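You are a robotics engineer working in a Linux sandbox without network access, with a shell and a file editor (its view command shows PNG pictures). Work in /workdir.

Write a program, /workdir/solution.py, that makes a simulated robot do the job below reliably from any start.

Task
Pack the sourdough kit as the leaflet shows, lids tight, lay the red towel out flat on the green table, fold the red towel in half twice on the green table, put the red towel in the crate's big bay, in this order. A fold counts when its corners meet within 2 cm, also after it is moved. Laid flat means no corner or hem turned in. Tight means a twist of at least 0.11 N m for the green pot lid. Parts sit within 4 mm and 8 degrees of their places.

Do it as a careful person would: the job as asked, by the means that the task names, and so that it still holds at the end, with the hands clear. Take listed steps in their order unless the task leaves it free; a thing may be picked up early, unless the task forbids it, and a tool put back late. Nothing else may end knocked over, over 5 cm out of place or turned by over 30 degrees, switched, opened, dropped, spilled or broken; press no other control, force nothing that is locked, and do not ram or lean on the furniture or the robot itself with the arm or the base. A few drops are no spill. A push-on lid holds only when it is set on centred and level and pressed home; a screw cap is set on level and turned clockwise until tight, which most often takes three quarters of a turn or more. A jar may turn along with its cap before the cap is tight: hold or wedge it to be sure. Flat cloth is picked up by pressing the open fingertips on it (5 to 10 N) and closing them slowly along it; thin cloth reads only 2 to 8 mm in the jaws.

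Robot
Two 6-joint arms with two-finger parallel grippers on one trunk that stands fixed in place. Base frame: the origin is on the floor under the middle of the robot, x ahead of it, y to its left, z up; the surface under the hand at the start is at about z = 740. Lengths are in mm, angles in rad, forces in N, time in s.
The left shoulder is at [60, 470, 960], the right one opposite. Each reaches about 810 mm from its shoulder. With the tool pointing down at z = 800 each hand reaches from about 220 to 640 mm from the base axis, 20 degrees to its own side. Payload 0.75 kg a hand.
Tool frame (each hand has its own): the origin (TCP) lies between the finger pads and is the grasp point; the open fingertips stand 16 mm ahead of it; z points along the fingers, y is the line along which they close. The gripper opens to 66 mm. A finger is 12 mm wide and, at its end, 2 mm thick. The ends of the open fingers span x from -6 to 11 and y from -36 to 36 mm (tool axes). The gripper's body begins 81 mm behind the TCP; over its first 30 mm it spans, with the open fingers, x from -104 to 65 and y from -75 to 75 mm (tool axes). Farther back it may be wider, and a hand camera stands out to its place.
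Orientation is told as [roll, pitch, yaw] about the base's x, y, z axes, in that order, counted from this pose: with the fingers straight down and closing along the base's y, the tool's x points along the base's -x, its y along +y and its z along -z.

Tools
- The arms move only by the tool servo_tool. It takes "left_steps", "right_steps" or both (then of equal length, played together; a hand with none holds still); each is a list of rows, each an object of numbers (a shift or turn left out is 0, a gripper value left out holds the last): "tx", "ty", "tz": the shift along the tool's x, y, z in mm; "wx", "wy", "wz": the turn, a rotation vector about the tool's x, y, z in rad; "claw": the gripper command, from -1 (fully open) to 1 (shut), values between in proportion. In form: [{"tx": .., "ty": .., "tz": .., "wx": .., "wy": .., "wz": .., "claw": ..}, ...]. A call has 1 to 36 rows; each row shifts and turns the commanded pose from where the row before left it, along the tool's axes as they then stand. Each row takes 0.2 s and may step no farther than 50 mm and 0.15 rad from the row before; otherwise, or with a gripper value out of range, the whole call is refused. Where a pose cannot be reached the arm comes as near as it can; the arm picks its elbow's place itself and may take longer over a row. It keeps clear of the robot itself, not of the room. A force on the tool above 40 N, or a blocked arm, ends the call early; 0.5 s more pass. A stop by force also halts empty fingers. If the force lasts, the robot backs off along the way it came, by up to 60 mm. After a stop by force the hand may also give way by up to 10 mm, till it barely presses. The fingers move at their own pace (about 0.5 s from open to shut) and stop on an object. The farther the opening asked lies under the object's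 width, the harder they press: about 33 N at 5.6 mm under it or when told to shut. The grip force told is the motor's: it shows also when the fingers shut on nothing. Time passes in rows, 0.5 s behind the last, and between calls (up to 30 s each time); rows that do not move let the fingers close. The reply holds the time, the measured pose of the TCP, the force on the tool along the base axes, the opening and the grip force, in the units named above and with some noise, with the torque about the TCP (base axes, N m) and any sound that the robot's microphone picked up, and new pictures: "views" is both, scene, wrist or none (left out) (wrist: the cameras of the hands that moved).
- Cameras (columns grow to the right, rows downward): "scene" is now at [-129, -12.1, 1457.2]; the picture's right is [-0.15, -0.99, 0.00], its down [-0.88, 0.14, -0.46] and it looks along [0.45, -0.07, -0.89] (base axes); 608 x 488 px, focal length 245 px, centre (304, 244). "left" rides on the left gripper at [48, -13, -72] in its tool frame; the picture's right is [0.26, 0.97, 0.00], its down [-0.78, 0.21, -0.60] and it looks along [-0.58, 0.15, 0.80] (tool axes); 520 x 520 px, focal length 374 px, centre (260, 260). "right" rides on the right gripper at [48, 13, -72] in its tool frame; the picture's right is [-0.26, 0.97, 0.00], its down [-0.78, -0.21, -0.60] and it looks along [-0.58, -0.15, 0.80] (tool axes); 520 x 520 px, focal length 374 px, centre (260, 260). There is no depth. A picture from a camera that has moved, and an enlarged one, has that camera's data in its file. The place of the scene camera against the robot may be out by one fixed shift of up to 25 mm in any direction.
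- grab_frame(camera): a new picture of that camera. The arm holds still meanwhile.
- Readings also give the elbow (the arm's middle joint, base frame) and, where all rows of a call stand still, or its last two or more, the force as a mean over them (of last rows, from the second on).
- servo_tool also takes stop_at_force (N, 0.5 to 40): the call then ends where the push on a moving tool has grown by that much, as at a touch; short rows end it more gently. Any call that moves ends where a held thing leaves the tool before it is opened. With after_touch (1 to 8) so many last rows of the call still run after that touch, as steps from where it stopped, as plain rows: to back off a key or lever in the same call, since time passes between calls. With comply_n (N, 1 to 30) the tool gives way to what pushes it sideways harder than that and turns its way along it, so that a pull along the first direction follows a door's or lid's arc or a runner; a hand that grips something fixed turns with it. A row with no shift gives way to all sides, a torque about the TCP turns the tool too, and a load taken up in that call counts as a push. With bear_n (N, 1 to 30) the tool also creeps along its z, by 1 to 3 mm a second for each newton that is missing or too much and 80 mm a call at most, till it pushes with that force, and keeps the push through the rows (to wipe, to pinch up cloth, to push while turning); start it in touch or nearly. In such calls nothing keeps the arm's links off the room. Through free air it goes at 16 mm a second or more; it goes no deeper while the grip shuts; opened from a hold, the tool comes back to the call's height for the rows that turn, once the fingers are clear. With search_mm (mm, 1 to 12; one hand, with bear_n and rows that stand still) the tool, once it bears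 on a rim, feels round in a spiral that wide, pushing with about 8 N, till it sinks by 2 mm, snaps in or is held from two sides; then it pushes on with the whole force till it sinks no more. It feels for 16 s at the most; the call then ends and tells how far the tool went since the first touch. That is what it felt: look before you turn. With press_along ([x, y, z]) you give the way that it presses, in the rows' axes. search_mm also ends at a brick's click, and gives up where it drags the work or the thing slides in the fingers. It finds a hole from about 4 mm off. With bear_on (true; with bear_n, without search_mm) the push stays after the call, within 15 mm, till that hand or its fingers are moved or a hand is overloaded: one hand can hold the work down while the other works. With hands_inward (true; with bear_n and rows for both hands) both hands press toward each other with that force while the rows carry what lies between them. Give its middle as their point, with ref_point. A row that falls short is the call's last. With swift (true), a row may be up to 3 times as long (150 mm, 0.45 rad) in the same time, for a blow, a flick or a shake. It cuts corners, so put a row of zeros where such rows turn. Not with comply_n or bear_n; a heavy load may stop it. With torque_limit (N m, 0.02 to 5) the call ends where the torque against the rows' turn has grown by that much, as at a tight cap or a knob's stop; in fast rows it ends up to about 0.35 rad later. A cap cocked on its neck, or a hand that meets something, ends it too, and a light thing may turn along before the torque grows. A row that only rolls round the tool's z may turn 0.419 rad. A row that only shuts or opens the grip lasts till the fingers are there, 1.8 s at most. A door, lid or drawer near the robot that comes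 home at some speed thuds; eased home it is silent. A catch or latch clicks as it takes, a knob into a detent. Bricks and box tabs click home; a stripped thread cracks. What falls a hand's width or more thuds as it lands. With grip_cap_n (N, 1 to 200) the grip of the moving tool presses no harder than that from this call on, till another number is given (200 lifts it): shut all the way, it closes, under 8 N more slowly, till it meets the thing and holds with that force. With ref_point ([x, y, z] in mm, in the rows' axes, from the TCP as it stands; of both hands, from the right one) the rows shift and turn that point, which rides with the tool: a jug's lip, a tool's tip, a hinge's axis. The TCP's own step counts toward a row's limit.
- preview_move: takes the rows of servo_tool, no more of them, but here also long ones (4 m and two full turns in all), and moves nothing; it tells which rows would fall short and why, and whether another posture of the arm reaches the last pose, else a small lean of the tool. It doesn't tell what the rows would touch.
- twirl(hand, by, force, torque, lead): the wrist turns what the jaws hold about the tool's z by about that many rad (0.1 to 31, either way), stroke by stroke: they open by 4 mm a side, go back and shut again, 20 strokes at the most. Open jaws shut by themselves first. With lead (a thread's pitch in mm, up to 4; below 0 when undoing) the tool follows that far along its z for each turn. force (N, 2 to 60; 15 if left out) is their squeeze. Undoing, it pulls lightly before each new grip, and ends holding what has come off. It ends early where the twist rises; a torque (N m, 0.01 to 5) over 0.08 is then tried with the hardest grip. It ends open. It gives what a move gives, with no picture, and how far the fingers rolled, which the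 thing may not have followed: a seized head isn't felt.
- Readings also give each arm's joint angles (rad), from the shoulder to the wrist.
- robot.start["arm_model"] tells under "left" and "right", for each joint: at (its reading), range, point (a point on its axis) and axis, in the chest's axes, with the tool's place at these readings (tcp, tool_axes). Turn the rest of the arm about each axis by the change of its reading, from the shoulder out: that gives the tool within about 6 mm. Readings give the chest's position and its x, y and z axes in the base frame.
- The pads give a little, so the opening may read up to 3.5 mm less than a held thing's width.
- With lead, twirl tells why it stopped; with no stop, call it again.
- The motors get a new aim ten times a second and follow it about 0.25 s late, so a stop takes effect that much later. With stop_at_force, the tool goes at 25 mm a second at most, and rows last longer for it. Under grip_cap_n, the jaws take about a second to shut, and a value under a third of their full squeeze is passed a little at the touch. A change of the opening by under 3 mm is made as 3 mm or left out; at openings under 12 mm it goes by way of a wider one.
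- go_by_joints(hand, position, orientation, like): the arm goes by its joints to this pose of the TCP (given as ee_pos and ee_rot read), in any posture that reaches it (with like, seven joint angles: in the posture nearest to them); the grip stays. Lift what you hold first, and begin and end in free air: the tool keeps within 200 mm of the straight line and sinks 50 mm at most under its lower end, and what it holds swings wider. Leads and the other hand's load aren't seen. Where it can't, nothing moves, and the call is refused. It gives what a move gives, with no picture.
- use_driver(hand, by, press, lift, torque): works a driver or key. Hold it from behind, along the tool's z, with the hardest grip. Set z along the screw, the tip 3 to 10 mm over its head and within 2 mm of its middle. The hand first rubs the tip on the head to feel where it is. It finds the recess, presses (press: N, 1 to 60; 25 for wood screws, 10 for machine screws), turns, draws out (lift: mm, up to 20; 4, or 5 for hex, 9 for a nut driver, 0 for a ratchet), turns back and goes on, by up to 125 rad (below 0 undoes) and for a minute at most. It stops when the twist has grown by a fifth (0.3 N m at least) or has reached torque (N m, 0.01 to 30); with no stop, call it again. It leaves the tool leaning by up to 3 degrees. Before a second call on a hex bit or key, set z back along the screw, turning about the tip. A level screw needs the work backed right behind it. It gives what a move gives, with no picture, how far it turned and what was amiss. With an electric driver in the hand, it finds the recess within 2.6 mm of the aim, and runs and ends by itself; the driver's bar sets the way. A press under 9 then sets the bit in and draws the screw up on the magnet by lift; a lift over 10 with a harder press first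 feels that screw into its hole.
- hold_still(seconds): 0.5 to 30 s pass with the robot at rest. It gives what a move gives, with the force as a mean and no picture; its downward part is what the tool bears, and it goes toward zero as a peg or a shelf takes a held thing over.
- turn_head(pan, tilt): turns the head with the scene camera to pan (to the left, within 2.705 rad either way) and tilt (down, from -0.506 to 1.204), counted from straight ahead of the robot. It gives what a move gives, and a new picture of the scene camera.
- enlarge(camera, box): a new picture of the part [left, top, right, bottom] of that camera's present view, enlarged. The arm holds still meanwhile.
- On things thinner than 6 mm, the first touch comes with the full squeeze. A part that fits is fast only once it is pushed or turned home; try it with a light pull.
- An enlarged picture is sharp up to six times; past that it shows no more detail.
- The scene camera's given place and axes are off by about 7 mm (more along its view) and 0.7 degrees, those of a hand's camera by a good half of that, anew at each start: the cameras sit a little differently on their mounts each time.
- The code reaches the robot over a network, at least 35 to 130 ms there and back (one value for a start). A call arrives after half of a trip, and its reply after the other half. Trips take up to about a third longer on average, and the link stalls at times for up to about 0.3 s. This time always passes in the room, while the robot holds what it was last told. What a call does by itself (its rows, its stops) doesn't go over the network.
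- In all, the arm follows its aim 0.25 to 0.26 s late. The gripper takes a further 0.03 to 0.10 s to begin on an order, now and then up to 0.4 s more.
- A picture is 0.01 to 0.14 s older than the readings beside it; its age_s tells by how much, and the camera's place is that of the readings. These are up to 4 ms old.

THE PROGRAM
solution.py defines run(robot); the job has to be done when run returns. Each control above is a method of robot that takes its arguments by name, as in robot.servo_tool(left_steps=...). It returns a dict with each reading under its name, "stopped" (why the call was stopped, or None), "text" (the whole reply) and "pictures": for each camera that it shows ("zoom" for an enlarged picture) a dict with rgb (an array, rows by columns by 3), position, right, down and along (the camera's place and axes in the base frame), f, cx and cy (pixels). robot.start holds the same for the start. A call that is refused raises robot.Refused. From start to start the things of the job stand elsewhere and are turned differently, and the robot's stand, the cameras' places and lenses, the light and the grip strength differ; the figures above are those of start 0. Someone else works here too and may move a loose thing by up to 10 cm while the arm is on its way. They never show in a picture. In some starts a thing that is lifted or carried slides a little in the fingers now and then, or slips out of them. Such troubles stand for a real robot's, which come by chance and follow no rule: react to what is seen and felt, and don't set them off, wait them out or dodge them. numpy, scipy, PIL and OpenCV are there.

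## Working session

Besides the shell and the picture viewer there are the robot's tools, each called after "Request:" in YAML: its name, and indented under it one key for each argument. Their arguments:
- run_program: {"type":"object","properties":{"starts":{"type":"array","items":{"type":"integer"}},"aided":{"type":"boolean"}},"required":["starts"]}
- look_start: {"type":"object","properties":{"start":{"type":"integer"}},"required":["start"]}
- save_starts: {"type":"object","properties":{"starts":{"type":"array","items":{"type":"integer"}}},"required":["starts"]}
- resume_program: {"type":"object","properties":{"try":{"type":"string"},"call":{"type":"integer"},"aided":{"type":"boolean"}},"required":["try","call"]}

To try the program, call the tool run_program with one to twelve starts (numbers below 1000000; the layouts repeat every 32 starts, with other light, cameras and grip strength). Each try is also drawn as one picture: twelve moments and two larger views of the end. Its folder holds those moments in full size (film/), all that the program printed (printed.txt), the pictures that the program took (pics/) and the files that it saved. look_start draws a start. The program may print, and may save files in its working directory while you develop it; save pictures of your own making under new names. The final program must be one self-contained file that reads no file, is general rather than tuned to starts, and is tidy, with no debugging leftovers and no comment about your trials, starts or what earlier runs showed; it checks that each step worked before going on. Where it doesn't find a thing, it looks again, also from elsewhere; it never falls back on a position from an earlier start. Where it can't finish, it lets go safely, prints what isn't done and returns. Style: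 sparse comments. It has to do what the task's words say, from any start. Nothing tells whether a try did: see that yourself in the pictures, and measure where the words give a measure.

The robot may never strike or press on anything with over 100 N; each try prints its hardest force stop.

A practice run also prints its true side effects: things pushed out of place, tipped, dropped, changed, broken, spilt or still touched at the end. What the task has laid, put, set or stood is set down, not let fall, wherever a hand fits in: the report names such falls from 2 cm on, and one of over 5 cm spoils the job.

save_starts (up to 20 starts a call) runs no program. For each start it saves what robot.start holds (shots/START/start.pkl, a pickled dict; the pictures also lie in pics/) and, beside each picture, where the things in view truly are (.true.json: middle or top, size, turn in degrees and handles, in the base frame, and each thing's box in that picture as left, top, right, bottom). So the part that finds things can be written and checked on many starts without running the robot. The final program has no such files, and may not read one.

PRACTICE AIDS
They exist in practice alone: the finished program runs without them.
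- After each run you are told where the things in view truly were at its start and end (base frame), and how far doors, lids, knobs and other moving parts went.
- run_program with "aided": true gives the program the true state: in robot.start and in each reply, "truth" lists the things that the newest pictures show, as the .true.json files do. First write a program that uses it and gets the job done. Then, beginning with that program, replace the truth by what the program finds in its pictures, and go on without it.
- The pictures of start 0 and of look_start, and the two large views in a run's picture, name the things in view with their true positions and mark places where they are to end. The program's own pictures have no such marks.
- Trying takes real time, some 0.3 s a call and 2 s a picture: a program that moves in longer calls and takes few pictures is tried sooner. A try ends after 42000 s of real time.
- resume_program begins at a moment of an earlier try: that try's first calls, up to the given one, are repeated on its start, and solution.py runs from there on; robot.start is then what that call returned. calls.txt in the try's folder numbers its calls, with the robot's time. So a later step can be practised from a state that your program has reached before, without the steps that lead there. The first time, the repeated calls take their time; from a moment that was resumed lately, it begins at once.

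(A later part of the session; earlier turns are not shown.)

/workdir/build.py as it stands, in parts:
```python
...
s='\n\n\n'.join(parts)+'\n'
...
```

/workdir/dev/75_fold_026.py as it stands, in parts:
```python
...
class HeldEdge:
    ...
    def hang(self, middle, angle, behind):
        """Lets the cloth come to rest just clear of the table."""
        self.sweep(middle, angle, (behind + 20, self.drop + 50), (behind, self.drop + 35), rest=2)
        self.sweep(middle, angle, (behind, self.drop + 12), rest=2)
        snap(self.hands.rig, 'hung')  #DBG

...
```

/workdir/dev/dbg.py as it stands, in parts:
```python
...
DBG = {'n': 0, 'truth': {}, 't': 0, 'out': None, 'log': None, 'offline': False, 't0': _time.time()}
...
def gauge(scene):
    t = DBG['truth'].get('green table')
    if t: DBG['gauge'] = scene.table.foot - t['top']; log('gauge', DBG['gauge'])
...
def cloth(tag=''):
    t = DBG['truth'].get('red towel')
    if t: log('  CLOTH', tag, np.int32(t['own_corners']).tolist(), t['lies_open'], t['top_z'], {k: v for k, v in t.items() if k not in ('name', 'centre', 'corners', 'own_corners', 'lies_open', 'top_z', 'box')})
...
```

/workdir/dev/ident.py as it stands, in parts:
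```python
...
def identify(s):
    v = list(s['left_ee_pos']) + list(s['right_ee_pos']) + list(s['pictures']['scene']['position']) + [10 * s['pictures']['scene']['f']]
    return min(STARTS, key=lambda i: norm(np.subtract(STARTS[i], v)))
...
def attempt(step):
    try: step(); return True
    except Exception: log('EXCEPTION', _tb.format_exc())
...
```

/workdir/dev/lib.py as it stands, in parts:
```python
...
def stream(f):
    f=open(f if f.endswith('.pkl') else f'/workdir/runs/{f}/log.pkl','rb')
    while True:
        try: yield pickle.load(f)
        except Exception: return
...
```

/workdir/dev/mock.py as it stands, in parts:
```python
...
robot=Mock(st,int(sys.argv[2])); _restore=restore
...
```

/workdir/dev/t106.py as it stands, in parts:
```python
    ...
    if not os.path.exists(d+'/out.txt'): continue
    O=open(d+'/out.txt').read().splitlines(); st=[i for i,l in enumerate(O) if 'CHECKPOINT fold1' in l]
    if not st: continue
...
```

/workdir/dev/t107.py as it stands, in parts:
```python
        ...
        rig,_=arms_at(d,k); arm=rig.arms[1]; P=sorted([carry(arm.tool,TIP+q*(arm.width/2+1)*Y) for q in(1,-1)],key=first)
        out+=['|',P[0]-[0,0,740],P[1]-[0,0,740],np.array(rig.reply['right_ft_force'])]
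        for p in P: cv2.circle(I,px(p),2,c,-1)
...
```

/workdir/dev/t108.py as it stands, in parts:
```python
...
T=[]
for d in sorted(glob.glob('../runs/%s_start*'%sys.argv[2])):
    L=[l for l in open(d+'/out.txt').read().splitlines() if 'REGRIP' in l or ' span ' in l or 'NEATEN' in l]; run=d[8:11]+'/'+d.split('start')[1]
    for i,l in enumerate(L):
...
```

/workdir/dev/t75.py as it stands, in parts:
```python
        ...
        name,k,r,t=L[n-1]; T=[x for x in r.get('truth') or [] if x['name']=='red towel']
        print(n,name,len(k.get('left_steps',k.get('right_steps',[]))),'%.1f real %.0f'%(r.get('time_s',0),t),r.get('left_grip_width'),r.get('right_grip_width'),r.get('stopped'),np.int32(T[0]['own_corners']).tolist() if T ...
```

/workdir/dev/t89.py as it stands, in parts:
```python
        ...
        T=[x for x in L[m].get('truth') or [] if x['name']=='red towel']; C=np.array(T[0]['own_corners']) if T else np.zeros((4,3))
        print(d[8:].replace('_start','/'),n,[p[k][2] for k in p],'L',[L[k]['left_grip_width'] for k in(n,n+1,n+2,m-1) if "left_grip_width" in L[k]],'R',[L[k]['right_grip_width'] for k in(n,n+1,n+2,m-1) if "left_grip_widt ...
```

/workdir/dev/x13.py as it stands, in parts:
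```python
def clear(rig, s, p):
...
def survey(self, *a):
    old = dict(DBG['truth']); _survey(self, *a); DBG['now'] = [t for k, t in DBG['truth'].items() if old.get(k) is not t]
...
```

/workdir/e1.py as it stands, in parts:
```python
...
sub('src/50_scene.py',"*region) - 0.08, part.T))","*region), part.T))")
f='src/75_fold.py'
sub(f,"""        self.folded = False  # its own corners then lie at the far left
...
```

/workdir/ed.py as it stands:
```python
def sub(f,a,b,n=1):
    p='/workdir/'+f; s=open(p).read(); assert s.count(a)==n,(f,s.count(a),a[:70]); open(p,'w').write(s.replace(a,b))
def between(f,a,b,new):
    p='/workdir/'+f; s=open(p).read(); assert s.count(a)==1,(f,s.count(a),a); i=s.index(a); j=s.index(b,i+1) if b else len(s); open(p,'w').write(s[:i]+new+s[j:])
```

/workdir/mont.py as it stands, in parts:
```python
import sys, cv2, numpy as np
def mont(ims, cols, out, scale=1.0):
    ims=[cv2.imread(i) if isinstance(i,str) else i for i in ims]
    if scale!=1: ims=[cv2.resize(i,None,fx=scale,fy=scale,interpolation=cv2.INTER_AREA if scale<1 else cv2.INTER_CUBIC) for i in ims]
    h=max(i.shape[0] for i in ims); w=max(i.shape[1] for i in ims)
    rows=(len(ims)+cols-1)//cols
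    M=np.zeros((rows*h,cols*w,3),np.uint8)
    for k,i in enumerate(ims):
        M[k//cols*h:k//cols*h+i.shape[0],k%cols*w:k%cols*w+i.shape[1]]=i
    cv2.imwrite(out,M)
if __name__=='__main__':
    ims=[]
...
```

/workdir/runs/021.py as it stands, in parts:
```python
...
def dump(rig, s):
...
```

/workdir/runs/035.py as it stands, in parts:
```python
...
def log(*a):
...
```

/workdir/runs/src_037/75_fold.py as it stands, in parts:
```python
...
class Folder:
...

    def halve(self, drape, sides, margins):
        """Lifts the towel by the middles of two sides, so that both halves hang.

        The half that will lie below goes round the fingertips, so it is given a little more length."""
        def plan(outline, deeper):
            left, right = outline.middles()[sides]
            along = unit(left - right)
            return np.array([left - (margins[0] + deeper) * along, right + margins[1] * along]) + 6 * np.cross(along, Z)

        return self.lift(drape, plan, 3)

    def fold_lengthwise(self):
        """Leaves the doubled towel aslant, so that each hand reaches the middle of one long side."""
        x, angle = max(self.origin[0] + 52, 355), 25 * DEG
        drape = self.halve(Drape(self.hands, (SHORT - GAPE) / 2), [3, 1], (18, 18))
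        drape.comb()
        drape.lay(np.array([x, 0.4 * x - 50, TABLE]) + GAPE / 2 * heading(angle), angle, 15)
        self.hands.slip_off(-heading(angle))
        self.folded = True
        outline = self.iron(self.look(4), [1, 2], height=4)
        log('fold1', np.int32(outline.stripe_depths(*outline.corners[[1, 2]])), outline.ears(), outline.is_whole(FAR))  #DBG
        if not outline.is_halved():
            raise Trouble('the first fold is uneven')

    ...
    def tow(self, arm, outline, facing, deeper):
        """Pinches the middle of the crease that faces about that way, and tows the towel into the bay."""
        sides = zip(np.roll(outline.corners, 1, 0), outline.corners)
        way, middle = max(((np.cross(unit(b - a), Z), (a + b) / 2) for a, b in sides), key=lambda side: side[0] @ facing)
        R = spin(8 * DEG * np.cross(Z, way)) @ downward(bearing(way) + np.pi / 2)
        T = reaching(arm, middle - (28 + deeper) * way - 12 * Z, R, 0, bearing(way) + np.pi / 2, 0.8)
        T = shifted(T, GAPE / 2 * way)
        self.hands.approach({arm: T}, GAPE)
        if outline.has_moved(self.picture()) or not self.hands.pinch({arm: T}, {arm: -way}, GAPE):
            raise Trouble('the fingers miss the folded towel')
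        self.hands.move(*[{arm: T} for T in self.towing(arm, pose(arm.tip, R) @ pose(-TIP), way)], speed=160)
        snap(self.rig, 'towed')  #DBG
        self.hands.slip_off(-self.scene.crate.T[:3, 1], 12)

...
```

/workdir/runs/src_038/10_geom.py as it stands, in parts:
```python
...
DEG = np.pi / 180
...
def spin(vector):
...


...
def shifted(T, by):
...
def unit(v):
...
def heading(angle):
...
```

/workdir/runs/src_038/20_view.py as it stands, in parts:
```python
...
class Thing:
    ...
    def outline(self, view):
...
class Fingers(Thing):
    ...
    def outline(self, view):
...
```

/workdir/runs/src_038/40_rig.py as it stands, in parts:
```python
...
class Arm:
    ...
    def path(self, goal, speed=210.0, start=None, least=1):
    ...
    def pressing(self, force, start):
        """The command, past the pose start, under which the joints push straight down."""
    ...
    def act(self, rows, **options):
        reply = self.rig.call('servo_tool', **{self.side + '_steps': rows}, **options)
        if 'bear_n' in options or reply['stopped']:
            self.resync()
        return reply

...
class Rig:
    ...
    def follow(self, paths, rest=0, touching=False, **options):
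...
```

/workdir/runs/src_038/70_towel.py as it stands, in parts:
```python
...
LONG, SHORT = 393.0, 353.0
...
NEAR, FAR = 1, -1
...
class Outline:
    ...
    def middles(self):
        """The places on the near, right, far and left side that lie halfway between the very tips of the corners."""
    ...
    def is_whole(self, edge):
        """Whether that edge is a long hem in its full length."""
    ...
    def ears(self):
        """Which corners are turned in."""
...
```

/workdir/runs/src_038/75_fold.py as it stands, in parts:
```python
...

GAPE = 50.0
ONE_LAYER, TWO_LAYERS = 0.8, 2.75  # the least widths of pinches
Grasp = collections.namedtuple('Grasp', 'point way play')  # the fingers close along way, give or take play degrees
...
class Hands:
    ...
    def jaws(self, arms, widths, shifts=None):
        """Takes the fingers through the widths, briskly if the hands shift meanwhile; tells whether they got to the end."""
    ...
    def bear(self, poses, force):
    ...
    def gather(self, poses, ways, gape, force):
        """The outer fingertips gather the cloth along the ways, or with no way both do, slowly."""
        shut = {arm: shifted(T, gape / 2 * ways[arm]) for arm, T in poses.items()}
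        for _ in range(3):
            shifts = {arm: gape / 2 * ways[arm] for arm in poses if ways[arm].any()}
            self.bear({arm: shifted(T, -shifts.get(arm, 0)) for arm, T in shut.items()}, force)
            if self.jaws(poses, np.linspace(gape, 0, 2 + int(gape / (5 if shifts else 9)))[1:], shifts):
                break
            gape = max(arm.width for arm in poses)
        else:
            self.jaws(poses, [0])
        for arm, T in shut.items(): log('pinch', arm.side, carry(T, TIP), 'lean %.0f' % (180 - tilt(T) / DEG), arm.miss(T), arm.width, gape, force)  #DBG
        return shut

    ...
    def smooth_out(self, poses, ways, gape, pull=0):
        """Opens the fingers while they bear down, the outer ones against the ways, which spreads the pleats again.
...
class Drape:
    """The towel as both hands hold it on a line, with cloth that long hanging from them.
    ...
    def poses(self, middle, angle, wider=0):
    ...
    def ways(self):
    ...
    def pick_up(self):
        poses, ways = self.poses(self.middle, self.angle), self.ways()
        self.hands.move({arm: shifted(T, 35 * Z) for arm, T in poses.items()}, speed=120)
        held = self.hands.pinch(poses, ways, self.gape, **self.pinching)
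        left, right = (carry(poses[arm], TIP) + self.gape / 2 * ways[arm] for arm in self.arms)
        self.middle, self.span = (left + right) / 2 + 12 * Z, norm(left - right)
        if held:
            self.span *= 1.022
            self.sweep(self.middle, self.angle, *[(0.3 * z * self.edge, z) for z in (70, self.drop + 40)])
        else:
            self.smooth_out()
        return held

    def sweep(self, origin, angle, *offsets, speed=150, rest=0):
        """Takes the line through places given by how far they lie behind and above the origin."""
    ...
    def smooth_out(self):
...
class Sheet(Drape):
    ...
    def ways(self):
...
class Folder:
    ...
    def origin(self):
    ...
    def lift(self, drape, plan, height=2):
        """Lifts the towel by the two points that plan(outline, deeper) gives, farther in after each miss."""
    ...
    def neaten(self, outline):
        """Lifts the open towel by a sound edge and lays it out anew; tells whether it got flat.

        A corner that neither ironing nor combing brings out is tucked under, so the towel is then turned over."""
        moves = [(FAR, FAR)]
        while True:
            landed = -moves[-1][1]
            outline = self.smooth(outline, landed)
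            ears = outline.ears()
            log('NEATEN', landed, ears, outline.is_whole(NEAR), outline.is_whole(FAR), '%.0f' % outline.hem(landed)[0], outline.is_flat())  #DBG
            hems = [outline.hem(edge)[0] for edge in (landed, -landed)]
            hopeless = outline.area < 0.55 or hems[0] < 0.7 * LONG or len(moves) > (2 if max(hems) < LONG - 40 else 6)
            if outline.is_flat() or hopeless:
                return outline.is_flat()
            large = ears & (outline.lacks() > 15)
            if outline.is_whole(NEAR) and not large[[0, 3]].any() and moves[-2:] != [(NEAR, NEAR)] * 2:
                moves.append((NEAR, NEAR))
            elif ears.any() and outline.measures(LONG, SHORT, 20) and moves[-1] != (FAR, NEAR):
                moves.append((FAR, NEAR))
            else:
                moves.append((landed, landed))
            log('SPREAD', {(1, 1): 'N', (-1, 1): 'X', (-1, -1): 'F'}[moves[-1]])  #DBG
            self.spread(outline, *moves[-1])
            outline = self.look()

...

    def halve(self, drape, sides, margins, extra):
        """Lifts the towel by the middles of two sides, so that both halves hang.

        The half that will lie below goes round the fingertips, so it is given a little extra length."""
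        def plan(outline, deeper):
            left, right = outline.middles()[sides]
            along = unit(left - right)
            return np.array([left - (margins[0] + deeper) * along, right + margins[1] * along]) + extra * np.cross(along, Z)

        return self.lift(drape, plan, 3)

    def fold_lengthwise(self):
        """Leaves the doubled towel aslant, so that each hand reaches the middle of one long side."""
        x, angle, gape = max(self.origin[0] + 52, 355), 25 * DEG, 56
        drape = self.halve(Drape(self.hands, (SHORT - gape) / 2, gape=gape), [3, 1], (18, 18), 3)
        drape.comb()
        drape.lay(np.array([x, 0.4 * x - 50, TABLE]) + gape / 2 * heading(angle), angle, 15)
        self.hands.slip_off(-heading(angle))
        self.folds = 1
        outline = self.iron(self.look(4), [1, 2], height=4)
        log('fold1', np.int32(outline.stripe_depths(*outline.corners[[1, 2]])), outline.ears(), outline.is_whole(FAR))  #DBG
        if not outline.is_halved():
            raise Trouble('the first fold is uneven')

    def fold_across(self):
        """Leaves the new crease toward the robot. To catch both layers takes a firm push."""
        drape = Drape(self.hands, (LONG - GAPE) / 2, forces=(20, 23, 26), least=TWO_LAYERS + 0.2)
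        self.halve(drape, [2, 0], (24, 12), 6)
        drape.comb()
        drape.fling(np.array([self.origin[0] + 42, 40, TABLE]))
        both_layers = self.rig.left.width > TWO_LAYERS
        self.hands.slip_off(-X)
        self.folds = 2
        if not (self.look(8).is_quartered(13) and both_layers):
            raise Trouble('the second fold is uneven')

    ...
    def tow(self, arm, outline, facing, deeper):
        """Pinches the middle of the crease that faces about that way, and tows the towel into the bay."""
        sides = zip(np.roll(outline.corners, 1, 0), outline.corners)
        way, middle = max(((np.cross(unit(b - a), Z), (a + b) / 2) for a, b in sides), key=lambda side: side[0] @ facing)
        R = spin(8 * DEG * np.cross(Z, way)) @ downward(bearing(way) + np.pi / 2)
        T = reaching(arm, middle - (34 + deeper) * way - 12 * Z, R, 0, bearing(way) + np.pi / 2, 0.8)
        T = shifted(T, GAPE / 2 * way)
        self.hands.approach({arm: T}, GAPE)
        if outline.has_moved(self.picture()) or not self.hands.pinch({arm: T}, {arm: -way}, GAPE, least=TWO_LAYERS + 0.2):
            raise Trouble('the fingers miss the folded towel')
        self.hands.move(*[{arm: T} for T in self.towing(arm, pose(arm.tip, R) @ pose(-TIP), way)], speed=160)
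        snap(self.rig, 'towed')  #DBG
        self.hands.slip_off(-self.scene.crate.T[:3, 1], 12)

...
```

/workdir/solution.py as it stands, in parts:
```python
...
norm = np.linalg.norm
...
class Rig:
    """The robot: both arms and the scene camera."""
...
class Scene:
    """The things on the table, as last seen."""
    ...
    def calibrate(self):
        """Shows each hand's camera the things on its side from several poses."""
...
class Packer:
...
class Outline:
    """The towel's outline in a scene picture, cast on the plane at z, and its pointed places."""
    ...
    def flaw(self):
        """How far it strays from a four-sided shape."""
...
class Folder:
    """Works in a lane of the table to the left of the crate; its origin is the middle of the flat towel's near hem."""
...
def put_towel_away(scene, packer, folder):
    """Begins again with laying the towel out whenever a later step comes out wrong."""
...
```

```bash
cd /workdir/dev && export OMP_NUM_THREADS=1; cat > t109.py <<'E'
from lib import *
for d in sorted(sum([glob.glob('../runs/%s_start*'%a) for a in sys.argv[1:]],[])):
    if not os.path.exists(d+'/out.txt'): continue
    O=open(d+'/out.txt').read().splitlines(); st=[int(l.split()[0]) for l in O if 'CHECKPOINT fold1' in l]
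    if not st: continue
    S=[None]+list(stream(d+'/log.pkl'))
    for n0 in st:
        out=[]
        for n in range(n0,min(n0+16,len(S))):
            name,k,r,t=S[n]
            if name!='servo_tool': continue
            rows=k.get('left_steps') or k.get('right_steps')
            if 'claw' in rows[0] and rows[-1]['claw']>0.9 or r.get('stopped') or out:
                out.append('%s%d(%.1f %.1f z%.0f %.0f)%s'%('c' if 'claw' in rows[0] else 'm',len(rows),r['left_grip_width'],r['right_grip_width'],r['left_ft_force'][2],r['right_ft_force'][2],('!'+r['stopped'][:12]) if r.get('stopped') else ''))
        print(d[9:].replace('_start','/'),*out[:4])
E
python3 t109.py 031 032 035 037 038
```

```text
31/34 c6(25.1 26.2 z4 2)!stopped in r m6(25.1 24.6 z9 12) c3(3.4 2.5 z10 9) c4(48.6 2.5 z10 10)
31/44 c6(7.0 8.1 z19 15) m4(2.9 3.5 z-4 -4) m9(2.9 3.5 z3 -3) m35(2.9 3.5 z-2 -3)
31/48 c6(8.4 7.3 z17 17) m4(2.4 3.1 z-4 -6) m9(2.4 3.1 z-3 -5) m36(2.4 3.5 z-4 -2)
31/50 c6(4.9 8.2 z2 3)!stopped in r m6(8.0 8.3 z10 10) c1(4.2 3.2 z8 9) m4(4.2 3.2 z-4 -4)
31/53 c6(7.0 8.4 z2 1)!stopped in r m6(8.1 8.1 z9 11) c1(2.8 2.2 z10 12) c4(49.3 2.2 z10 10)
31/55 c6(7.1 7.6 z17 19) m4(3.5 5.5 z-4 -4) m9(3.5 5.5 z-4 -4) m36(3.2 3.9 z-4 -2)
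32/10 c3(62.0 5.8 z-4 0) m10(62.0 6.0 z-4 -0)
32/19 c3(61.8 5.8 z-4 2)
32/25 c3(62.2 5.6 z-3 2) m15(62.2 5.9 z-3 -0) m1(62.2 5.9 z-4 5)
32/42 c3(62.2 5.5 z-3 2) m11(62.2 5.9 z-3 -0)
32/57 c3(50.4 5.7 z-2 3) m14(50.4 5.8 z-2 0) m1(50.4 5.7 z-3 1)
35/0 c6(7.9 8.3 z19 18) m4(4.0 3.6 z-4 -3) m9(4.0 3.6 z-3 2) m35(4.0 3.6 z-2 -3)
35/2 c6(4.6 8.1 z22 18) m4(3.5 3.5 z-4 -4) m9(3.5 3.5 z3 -4) m35(3.5 3.8 z-3 -3)
35/3 c6(6.1 7.9 z17 19) m4(3.2 3.2 z-4 -5) m9(3.2 3.2 z-4 -4) m14(3.2 3.2 z3 1)
35/4 c6(8.5 8.1 z18 20) m4(4.0 3.4 z-4 -5) m9(3.9 3.4 z0 -3) m35(3.8 3.3 z-4 -3)
35/6 c6(8.8 8.4 z20 17) m1(2.8 3.6 z-4 -1) m9(2.6 3.6 z-5 1) m35(2.4 3.6 z-3 -3)
35/7 c6(7.9 8.2 z22 19) m1(3.6 2.6 z-5 -2) m9(3.6 2.6 z-1 -4) m10(3.3 2.6 z3 2)
35/9 c6(24.7 25.4 z2 3)!stopped in r m7(24.7 25.2 z11 15) c3(8.4 8.4 z2 2)!stopped in r m7(8.4 7.9 z9 15)
37/64 c6(6.5 7.2 z22 19) m4(3.8 5.3 z-4 -5) m9(3.8 5.3 z2 1) m36(3.8 2.3 z-2 -3)
37/65 c6(5.3 3.6 z21 19) m4(3.4 3.6 z-4 -5) m9(3.2 3.6 z-3 -4) m35(3.2 3.6 z-2 -3)
37/68 c6(5.4 3.5 z19 18) m4(4.5 3.5 z-5 -5) m9(4.5 3.5 z-3 -3) m35(3.8 3.2 z-3 -3)
37/74 c6(7.0 8.6 z4 2)!stopped in r m7(8.4 8.4 z11 11) c1(1.9 3.8 z13 12) m4(2.2 3.8 z-4 -4)
37/78 c6(4.2 6.8 z19 16) m4(4.2 3.0 z-4 -4) m9(4.2 3.0 z1 -2) m35(3.4 3.0 z-3 -3)
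37/79 c6(25.1 24.8 z2 2)!stopped in r m6(25.1 24.8 z12 12) c3(2.2 0.0 z12 13) m4(2.2 0.0 z-4 -5)
37/79 c6(17.6 14.3 z3 2)!stopped in r m7(17.1 16.8 z11 13) c2(7.4 2.2 z12 12) m4(2.1 2.0 z-3 -5)
37/83 c6(34.6 33.8 z3 3)!stopped in r m7(32.7 33.1 z10 13) c4(2.3 1.9 z11 12) m4(2.3 1.9 z-4 -5)
38/67 c6(25.4 25.4 z3 2)!stopped in r m6(24.3 24.6 z23 22) c3(7.6 5.9 z23 21) m4(2.7 2.7 z-4 -5)
38/70 c6(5.6 7.0 z4 2)!stopped in r m7(8.1 7.6 z21 21) c1(3.1 4.2 z21 21) m4(2.8 3.9 z-4 -5)
38/73 c6(9.0 3.4 z20 20) m4(6.3 3.4 z-3 -5) m9(6.3 3.4 z-1 -4) m35(6.7 3.1 z-3 -4)
38/86 c6(33.8 34.2 z3 1)!stopped in r m7(33.5 32.4 z22 22) c4(6.5 5.4 z22 21) m4(2.9 4.7 z-4 -4)
38/89 c6(7.2 2.9 z20 18) m4(3.8 2.9 z-4 -4) m6(3.8 2.9 z-3 15) c4(3.8 49.5 z-4 12)
38/92 c6(7.1 7.8 z21 20) m4(3.4 5.8 z-3 -5) m9(3.4 5.8 z-3 -4) m35(3.4 3.1 z-3 -3)
```

```bash
cd /workdir && for d in runs/035_start*; do echo "$d $(grep 'CLEAR' $d/out.txt | tail -2 | cut -c1-110 | tr '\n' '|') $(grep -m1 'CHECKPOINT aside' $d/out.txt | cut -c1-60)"; done; grep -h PACKED runs/038_start*/out.txt | tr '\n' '|'; grep -n "def set_rest_aside" -A75 src/60_kit.py; ls runs | grep 036 | head -3
```

```text
runs/035_start0 91 171s CLEAR left [('purple pot lid', [543.0, 497.0, 747.0])]|97 171s CLEAR left [('purple pot lid', [543.0, 497.0, 747.0])]| 202 314s CHECKPOINT aside
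runs/035_start11 72 152s CLEAR scraper rest left 11.8 real 328|81 163s CLEAR left []| 204 332s CHECKPOINT aside
runs/035_start12 82 162s CLEAR scraper rest left 11.8 real 351|91 172s CLEAR left []| 178 291s CHECKPOINT aside
runs/035_start13 94 174s CLEAR green lid left 0.0 real 398|103 181s CLEAR left [('round flour brush', [731.0, -54.0, 759.0]), ('green pot lid', [277.0, 38.0, 747.0])]| 210 319s CHECKPOINT aside
runs/035_start15 94 179s CLEAR green lid left 52.1 real 382|103 186s CLEAR left []| 169 272s CHECKPOINT aside
runs/035_start2 82 164s CLEAR scraper rest left 11.9 real 340|91 171s CLEAR left []| 177 278s CHECKPOINT aside
runs/035_start3 82 166s CLEAR scraper rest left 11.9 real 339|91 175s CLEAR left []| 117 214s CHECKPOINT aside
runs/035_start4 81 147s CLEAR left [('blue pot lid', [334.0, 212.0, 747.0])]|87 147s CLEAR left [('blue pot lid', [334.0, 212.0, 747.0])]| 214 322s CHECKPOINT aside
runs/035_start6 82 169s CLEAR scraper rest left 12.0 real 341|91 178s CLEAR left []| 156 268s CHECKPOINT aside
runs/035_start7 82 174s CLEAR scraper rest left 11.9 real 372|91 183s CLEAR left []| 137 246s CHECKPOINT aside
runs/035_start8 82 160s CLEAR scraper rest left 11.8 real 356|91 169s CLEAR left []| 197 303s CHECKPOINT aside
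runs/035_start9 82 164s CLEAR scraper rest left 12.0 real 349|91 173s CLEAR left []| 136 235s CHECKPOINT aside
742 978s PACKED 10 real 2290|629 800s PACKED 10 real 1914|636 806s PACKED 10 real 1988|691 869s PACKED 10 real 2027|640 849s PACKED 10 real 1948|676 870s PACKED 10 real 2057|653 832s PACKED 10 real 1910|678 866s PACKED 10 real 1983|692 857s PACKED 10 real 2064|645 797s PACKED 10 real 1884|681 904s PACKED 10 real 2134|647 814s PACKED 10 real 1945|454:    def set_rest_aside(self):
455-        """Takes the scraper's rest out of the towel's way."""
456-        near, left, _ = carry(self.scene.table.T, [-350, 600, 0])
457-        corner = np.array([max(near + 55, 295), min(left - 32, 500), TABLE])
458-        places = [standing(corner + (x, -22 * abs(np.sin(yaw)), 0), yaw) for x in (0, 70, 140) for yaw in np.arange(8) * np.pi / 4]
459-        self.move_rest(places, lambda T: T[:3, 3] @ ASIDE > min(corner @ ASIDE - 30, 240))
460-
461-    def put_rest_back(self):
462-        home = self.scene.home
463-        self.move_rest([home], lambda T: norm(gap(home, T)[:3]) < 15 and norm(gap(home, T)[3:]) < 10 * DEG)
464-
465-    def fetch(self, part):
466-        """Gets the part into the right hand, by way of the table where one hand cannot do it."""
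467-        for _ in range(8):
468-            if part is self.scene.scraper:
469-                if self.pass_scraper():
470-                    return
471-                continue
472-            arm, hold, spot = self.next_hop(part)
473-            if self.take(arm, part, hold):
474-                if spot is None:
475-                    return
476-                self.put_down(arm, spot)
477-        raise Trouble(f'the {part.name} cannot be brought to its seat')
478-
479-    def advance(self, part):
480-        arm, lids = self.rig.right, self.scene.lids
481-        if part is self.scene.scraper:
482-            self.fetch(part)
483-            self.slot_in(arm)
484-            self.feel_blade(arm)
485-        elif part in lids or norm(part.foot - self.seat(part)[:3, 3]) > 4:
486-            self.fetch(part)
487-            self.rig.sounds = ''
488-            self.insert(arm)
489-            finish = self.screw_lid if part is lids[0] else self.press_lid if part in lids else self.release
490-            finish(arm)
491-        log('DONE', part.name)  #DBG
492-        seated(self, part)  #DBG
493-        self.scene.packed.append(part)
494-        self.scene.follow_crate()
495-
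496-    def let_go(self):
497-        """Sets down whatever the hands hold, and lifts them clear."""
498-        for arm in sorted(self.rig.arms, key=lambda arm: bool(arm.load)):
499-            if arm.load:
500-                relief = Relief(self.scene, arm.load)
501-                spots = list(self.free_spots(relief, arm.load.radius + 14))
502-                spots += [arm.load.posed(spot[:3, 3] + arm.load.width / 2 * Z, yaw, True) for spot in spots for yaw in range(6)]
503-                with contextlib.suppress(Trouble, ValueError):
504-                    self.put_down(arm, min(spots, key=lambda T: self.over_spot(relief, arm, T)[0] + 99 * tilt(T)))
505-            if arm.load or arm.tool[2, 3] < 860:
506-                self.release(arm)
507-            self.rig.park([arm])
508-
509-    def pack(self):
510-        scene, drags = self.scene, 0
511-        for _ in range(len(scene.parts) + 20):
512-            part = next((part for part in scene.parts if part not in scene.packed), None)
513-            if part is None:
514-                return
515-            try:
516-                scene.search()
517-                if part.T is None:
518-                    raise Trouble(f'the {part.name} is nowhere to be seen')
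519-                if drags < 5 and not self.crate_is_handy():
520-                    drags += 1
521-                    self.drag_crate(self.shortfall)
522-                else:
523-                    self.advance(part)
524-            except Trouble as trouble:
525-                log('TROUBLE', trouble)  #DBG
526-                self.let_go()
527-            scene.survey(part)
528-            truth(part); truth(scene.crate)  #DBG
529-        raise Trouble('not packed: ' + ', '.join(part.name for part in scene.parts if part not in scene.packed))
036_start0
036_start11
036_start2
```

```bash
cd /workdir && python3 - <<'E'
from ed import *
f='src/75_fold.py'
between(f,"        shut = {arm: shifted(T, gape / 2 * ways[arm]) for arm, T in poses.items()}\n        for _ in range(3):","        for arm, T in shut.items(): log(",
'''        shut = {arm: shifted(T, gape / 2 * ways[arm]) for arm, T in poses.items()}
        self.bear(poses, force)
        for _ in range(3):
            shifts = {arm: gape / 2 * ways[arm] for arm in poses if ways[arm].any()}
            if self.jaws(poses, np.linspace(gape, 0, 2 + int(gape / (5 if shifts else 8)))[1:], shifts):
                break
            gape = max(arm.width for arm in poses)
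            self.rig.follow({arm: [arm.pressing(force, arm.tool)] for arm in poses}, touching=True)
        else:
            self.jaws(poses, [0])
''')
sub(f,'''        else:
            self.smooth_out()
        return held''','''        else:
            self.smooth_out()
            self.gape = min(self.gape + 4, GAPE)
        return held''')
sub(f,'''            if outline.is_whole(NEAR) and not large[[0, 3]].any() and moves[-2:] != [(NEAR, NEAR)] * 2:
''','''            in_vain = moves[-1] == (NEAR, NEAR) and (ears.any() or moves[-2] == (NEAR, NEAR))
            if outline.is_whole(NEAR) and not large[[0, 3]].any() and not in_vain:
''')
between(f,"    def halve(self","    def fold_lengthwise",'''    def halve(self, drape, sides, margins):
        """Lifts the towel by the middles of two sides, so that both halves hang."""
        def plan(outline, deeper):
            left, right = outline.middles()[sides]
            along = unit(left - right)
            return np.array([left - (margins[0] + deeper) * along, right + margins[1] * along]) + 2.5 * np.cross(along, Z)

        return self.lift(drape, plan, 3)

''')
sub(f,'''        x, angle, gape = max(self.origin[0] + 52, 355), 25 * DEG, 56
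        drape = self.halve(Drape(self.hands, (SHORT - gape) / 2, gape=gape), [3, 1], (18, 18), 3)
''','''        x, angle = max(self.origin[0] + 52, 355), 25 * DEG
        drape = self.halve(Drape(self.hands, (SHORT - GAPE) / 2, gape=CREASE), [3, 1], (18, 18))
''')
sub(f,"TABLE]) + gape / 2 * heading(angle), angle, 15)","TABLE]) + GAPE / 2 * heading(angle), angle, 15)")
sub(f,'''        drape = Drape(self.hands, (LONG - GAPE) / 2, forces=(20, 23, 26), least=TWO_LAYERS + 0.2)
        self.halve(drape, [2, 0], (24, 12), 6)
''','''        drape = Drape(self.hands, (LONG - GAPE) / 2, gape=CREASE + 2, forces=(20, 23, 26), least=TWO_LAYERS)
        self.halve(drape, [2, 0], (24, 12))
''')
sub(f,"GAPE = 50.0\n","GAPE, CREASE = 50.0, 41.0  # how wide the fingers open to pinch, and to make a crease\n")
sub(f,"R = spin(8 * DEG * np.cross(Z, way))","R = spin(3 * DEG * np.cross(Z, way))")
sub(f,"middle - (34 + deeper) * way - 12 * Z","middle - (28 + deeper) * way - 12 * Z")
E
grep -n "def fold_lengthwise" -A8 runs/src_037/75_fold.py; grep -n "def tow(" -A10 runs/src_037/75_fold.py | grep -n "R = \|T = "; cat dev/x9.py; cat build.py
```

```text
525:    def fold_lengthwise(self):
526-        """Leaves the doubled towel aslant, so that each hand reaches the middle of one long side."""
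527-        x, angle = max(self.origin[0] + 52, 355), 25 * DEG
528-        drape = self.halve(Drape(self.hands, (SHORT - GAPE) / 2), [3, 1], (18, 18))
529-        drape.comb()
530-        drape.lay(np.array([x, 0.4 * x - 50, TABLE]) + GAPE / 2 * heading(angle), angle, 15)
531-        self.hands.slip_off(-heading(angle))
532-        self.folded = True
533-        outline = self.iron(self.look(4), [1, 2], height=4)
5:566-        R = spin(8 * DEG * np.cross(Z, way)) @ downward(bearing(way) + np.pi / 2)
6:567-        T = reaching(arm, middle - (28 + deeper) * way - 12 * Z, R, 0, bearing(way) + np.pi / 2, 0.8)
7:568-        T = shifted(T, GAPE / 2 * way)
def run(robot):
    global TWO_LAYERS
    rig, s, more = restore(robot); f = Folder(rig, s); p = Packer(rig, s)
    s.pots, s.lids, s.packed, s.parts = [], [], [], []; s.rest.T = None
    s.survey = lambda *a: None; TWO_LAYERS = 1; P0 = robot.P.copy(); Outline.is_quartered = lambda *s: True
    for edge, cx, cy, yaw in ((305, 550, -360, 0), (190, 450, -410, 20)):
        log('VARIANT', edge, cx, cy); s.table.T = standing((edge + 350, 0)); s.crate.T = standing((cx, cy), yaw * DEG); robot.P[:] = P0
        def strip():
            x = max(f.origin[0] + 52, 355); robot.P[:] = np.array([x, .4 * x - 50, 741]) + np.abs(robot.U[:, :1] - SHORT / 2) * heading(25 * DEG) + (robot.U[:, 1:] - LONG / 2) * heading(115 * DEG)
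        for step in [lambda: f.flatten(rig.reply['time_s'] + 100), f.fold_lengthwise, strip, f.fold_across, f.stow]:
            try: step()
            except Trouble as e: log('TROUBLE', e); f.hands.let_go(rig.arms)
import sys,glob,re
# build.py [final] [extra files...]
args=sys.argv[1:]; final='final' in args; extra=[a for a in args if a.endswith('.py')]
out=next((a[2:] for a in args if a.startswith('o=')),'solution.py')
parts=[open(f).read().rstrip('\n') for f in sorted(glob.glob('/workdir/src/*.py'))]
s='\n\n\n'.join(parts)+'\n'
if final: s=''.join(l for l in s.splitlines(True) if '#DBG' not in l)
else: s+='\n\n'+open('/workdir/dev/dbg.py').read()+''.join('\n\n'+open(f).read() for f in extra)
open(out,'w').write(s); compile(s,out,'exec')
```

```bash
cd /workdir && cat > dev/x16.py <<'E'
def gaps():
    C = np.array(DBG['truth']['red towel']['own_corners']); D = norm(C[:, None] - C, axis=2)
    return min(max(D[0, i], D[j, k]) for i, j, k in ((1, 2, 3), (2, 1, 3), (3, 1, 2))), D.max()
_quartered, _halved = Outline.is_quartered, Outline.is_halved
def is_quartered(self, play):
    log('GAP2', CREASE, '%.0f' % gaps()[1], _quartered(self, play), play, np.int32(sorted(cv2.minAreaRect(np.float32(self.points[:, :2]))[1])), '%.0f %.3f' % (self.flaw(), self.area)); return gaps()[1] < 50
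def is_halved(self):
    log('GAP1', CREASE, '%.0f' % gaps()[0], _halved(self), np.int32(self.sides), '%.0f' % self.flaw()); return _halved(self) or gaps()[0] < 16
Outline.is_quartered, Outline.is_halved = is_quartered, is_halved
_lengthwise = Folder.fold_lengthwise
def fold_lengthwise(self):
    global CREASE
    CREASE = 82 - CREASE; log('FOLD1', CREASE, 'real %.0f' % (_time.time() - DBG['t0'])); return _lengthwise(self)
Folder.fold_lengthwise = fold_lengthwise
def run(robot):
    global CREASE
    _pickle.dump(robot.start, open('start.pkl', 'wb'))
    rig = Rig(robot); s = Scene(rig); p, f = Packer(rig, s), Folder(rig, s)
    DBG.update(cap=95 * 60); CREASE = (44, 38)[identify(robot.start) % 2]; real = lambda: _time.time() - DBG['t0']
    try:
        s.survey(); gauge(s); s.calibrate(); attempt(lambda: clear(rig, s, p))
        for k in range(3):
            log('TOWEL', attempt(lambda: put_towel_away(s, p, f)), 'real %.0f' % real())
            s.survey(); cloth('END')
            if real() > DBG['cap'] - 1200: break
    except Cap: log('CAP')
E
export OMP_NUM_THREADS=1; python3 dev/mock.py runs/021_start10/ck_0172_flat.pkl 0 dev/x9.py 2>&1 | grep -v "moved\|CLOTH" | cut -c1-150 | tail -32; python3 build.py dev/ident.py dev/x13.py dev/x16.py && cp -r src runs/src_039; grep -n "^def " dev/dbg.py | tr '\n' ' '; grep -c "def gaps" solution.py
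```

```text
   near 103 strain [0.  0.8]
  look 0.36 14 [338.72 128.61 373.2  152.1 ] [[463, -37], [589, -10], [448, 334], [312, 265]]
  smoothed [('right', array([ 20.08, -29.81,  -2.  ]), 62.0), ('left', array([-3.85, 36.46, -2.  ]), 62.0)]
  look 0.36 14 [338.72 128.61 373.2  152.1 ] [[463, -37], [589, -10], [448, 334], [312, 265]]
fold1 [34 34 34 34 34 34 34 34 34 34 34 34 34 34] [False False  True  True] False
TROUBLE the first fold is uneven
  look 0.50 1 [391.84 175.77 392.03 176.25] [[436, -85], [596, -11], [430, 343], [270, 269]]
   near 32 strain [0.32 0.  ]
   near 31 strain [0 0]
   near 33 strain [0 0]
pinch left [492.69 153.76 742.  ] lean 17 [-9.52  5.97  0.01] 2.5 43.0 20
pinch right [365.71  94.65 742.  ] lean 33 [ -6.43 -16.3    0.04] 2.5 43.0 20
   near 30 strain [0 0]
  raised [('left', 2.5), ('right', 2.5)]
   near 38 strain [0.55 0.54]
   near 30 strain [0.54 0.54]
   near 31 strain [0 0]
   near 30 strain [0.35 0.08]
  flung 394.59999999999064 [(array([0.09, 0.14, 0.06]), 2.5), (array([ 1.7 ,  4.27, 10.59]), 2.5)]
   near 31 strain [0.63 0.31]
   near 31 strain [0.66 0.33]
   near 35 strain [0.62 0.27]
   near 31 strain [0.75 0.42]
   near 31 strain [0.53 0.2 ]
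   near 31 strain [0.2 0. ]
  look 0.20 26 [164.88 172.29 233.8  126.92] [[312, -34], [469, -106], [436, 125], [309, 130]]
  look 0.20 27 [163.64 171.31 232.48 126.36] [[309, -33], [464, -106], [432, 124], [306, 129]]
pinch right [335.93  48.56 742.  ] lean 3 [-2.25 -5.37  0.  ] 2.5 50.0 9
  raised [('right', 2.5)]
  look 0.20 28 [235.47 123.85 304.49  89.07] [[360, -389], [481, -419], [453, -115], [373, -154]]
TROUBLE the towel does not lie folded in the bay
time 437.39999999998946
1:def draw(view, things, others=(), scale=1): 18:def tw(g): return g * [1, 1, 1, 1 / DEG, 1 / DEG, 1 / DEG] 19:def log(*a): 23:def record(name, k, r): 31:def show(tag, view, things=(), others=()): 33:def truth(thing, raw=False): 38:def gauge(scene): 41:def seated(packer, part): 46:def snap(rig, tag, cams=()): 54:def cloth(tag=''): 57:def show_outline(view, o): 70:def checkpoint(scene, tag, **more): 75:def restore(robot): 1
```

```bash
cd /workdir && grep -c "CREASE" solution.py && ls runs | grep -c 039_; diff -r src runs/src_039 && echo same
```

```text
9
0
same
```

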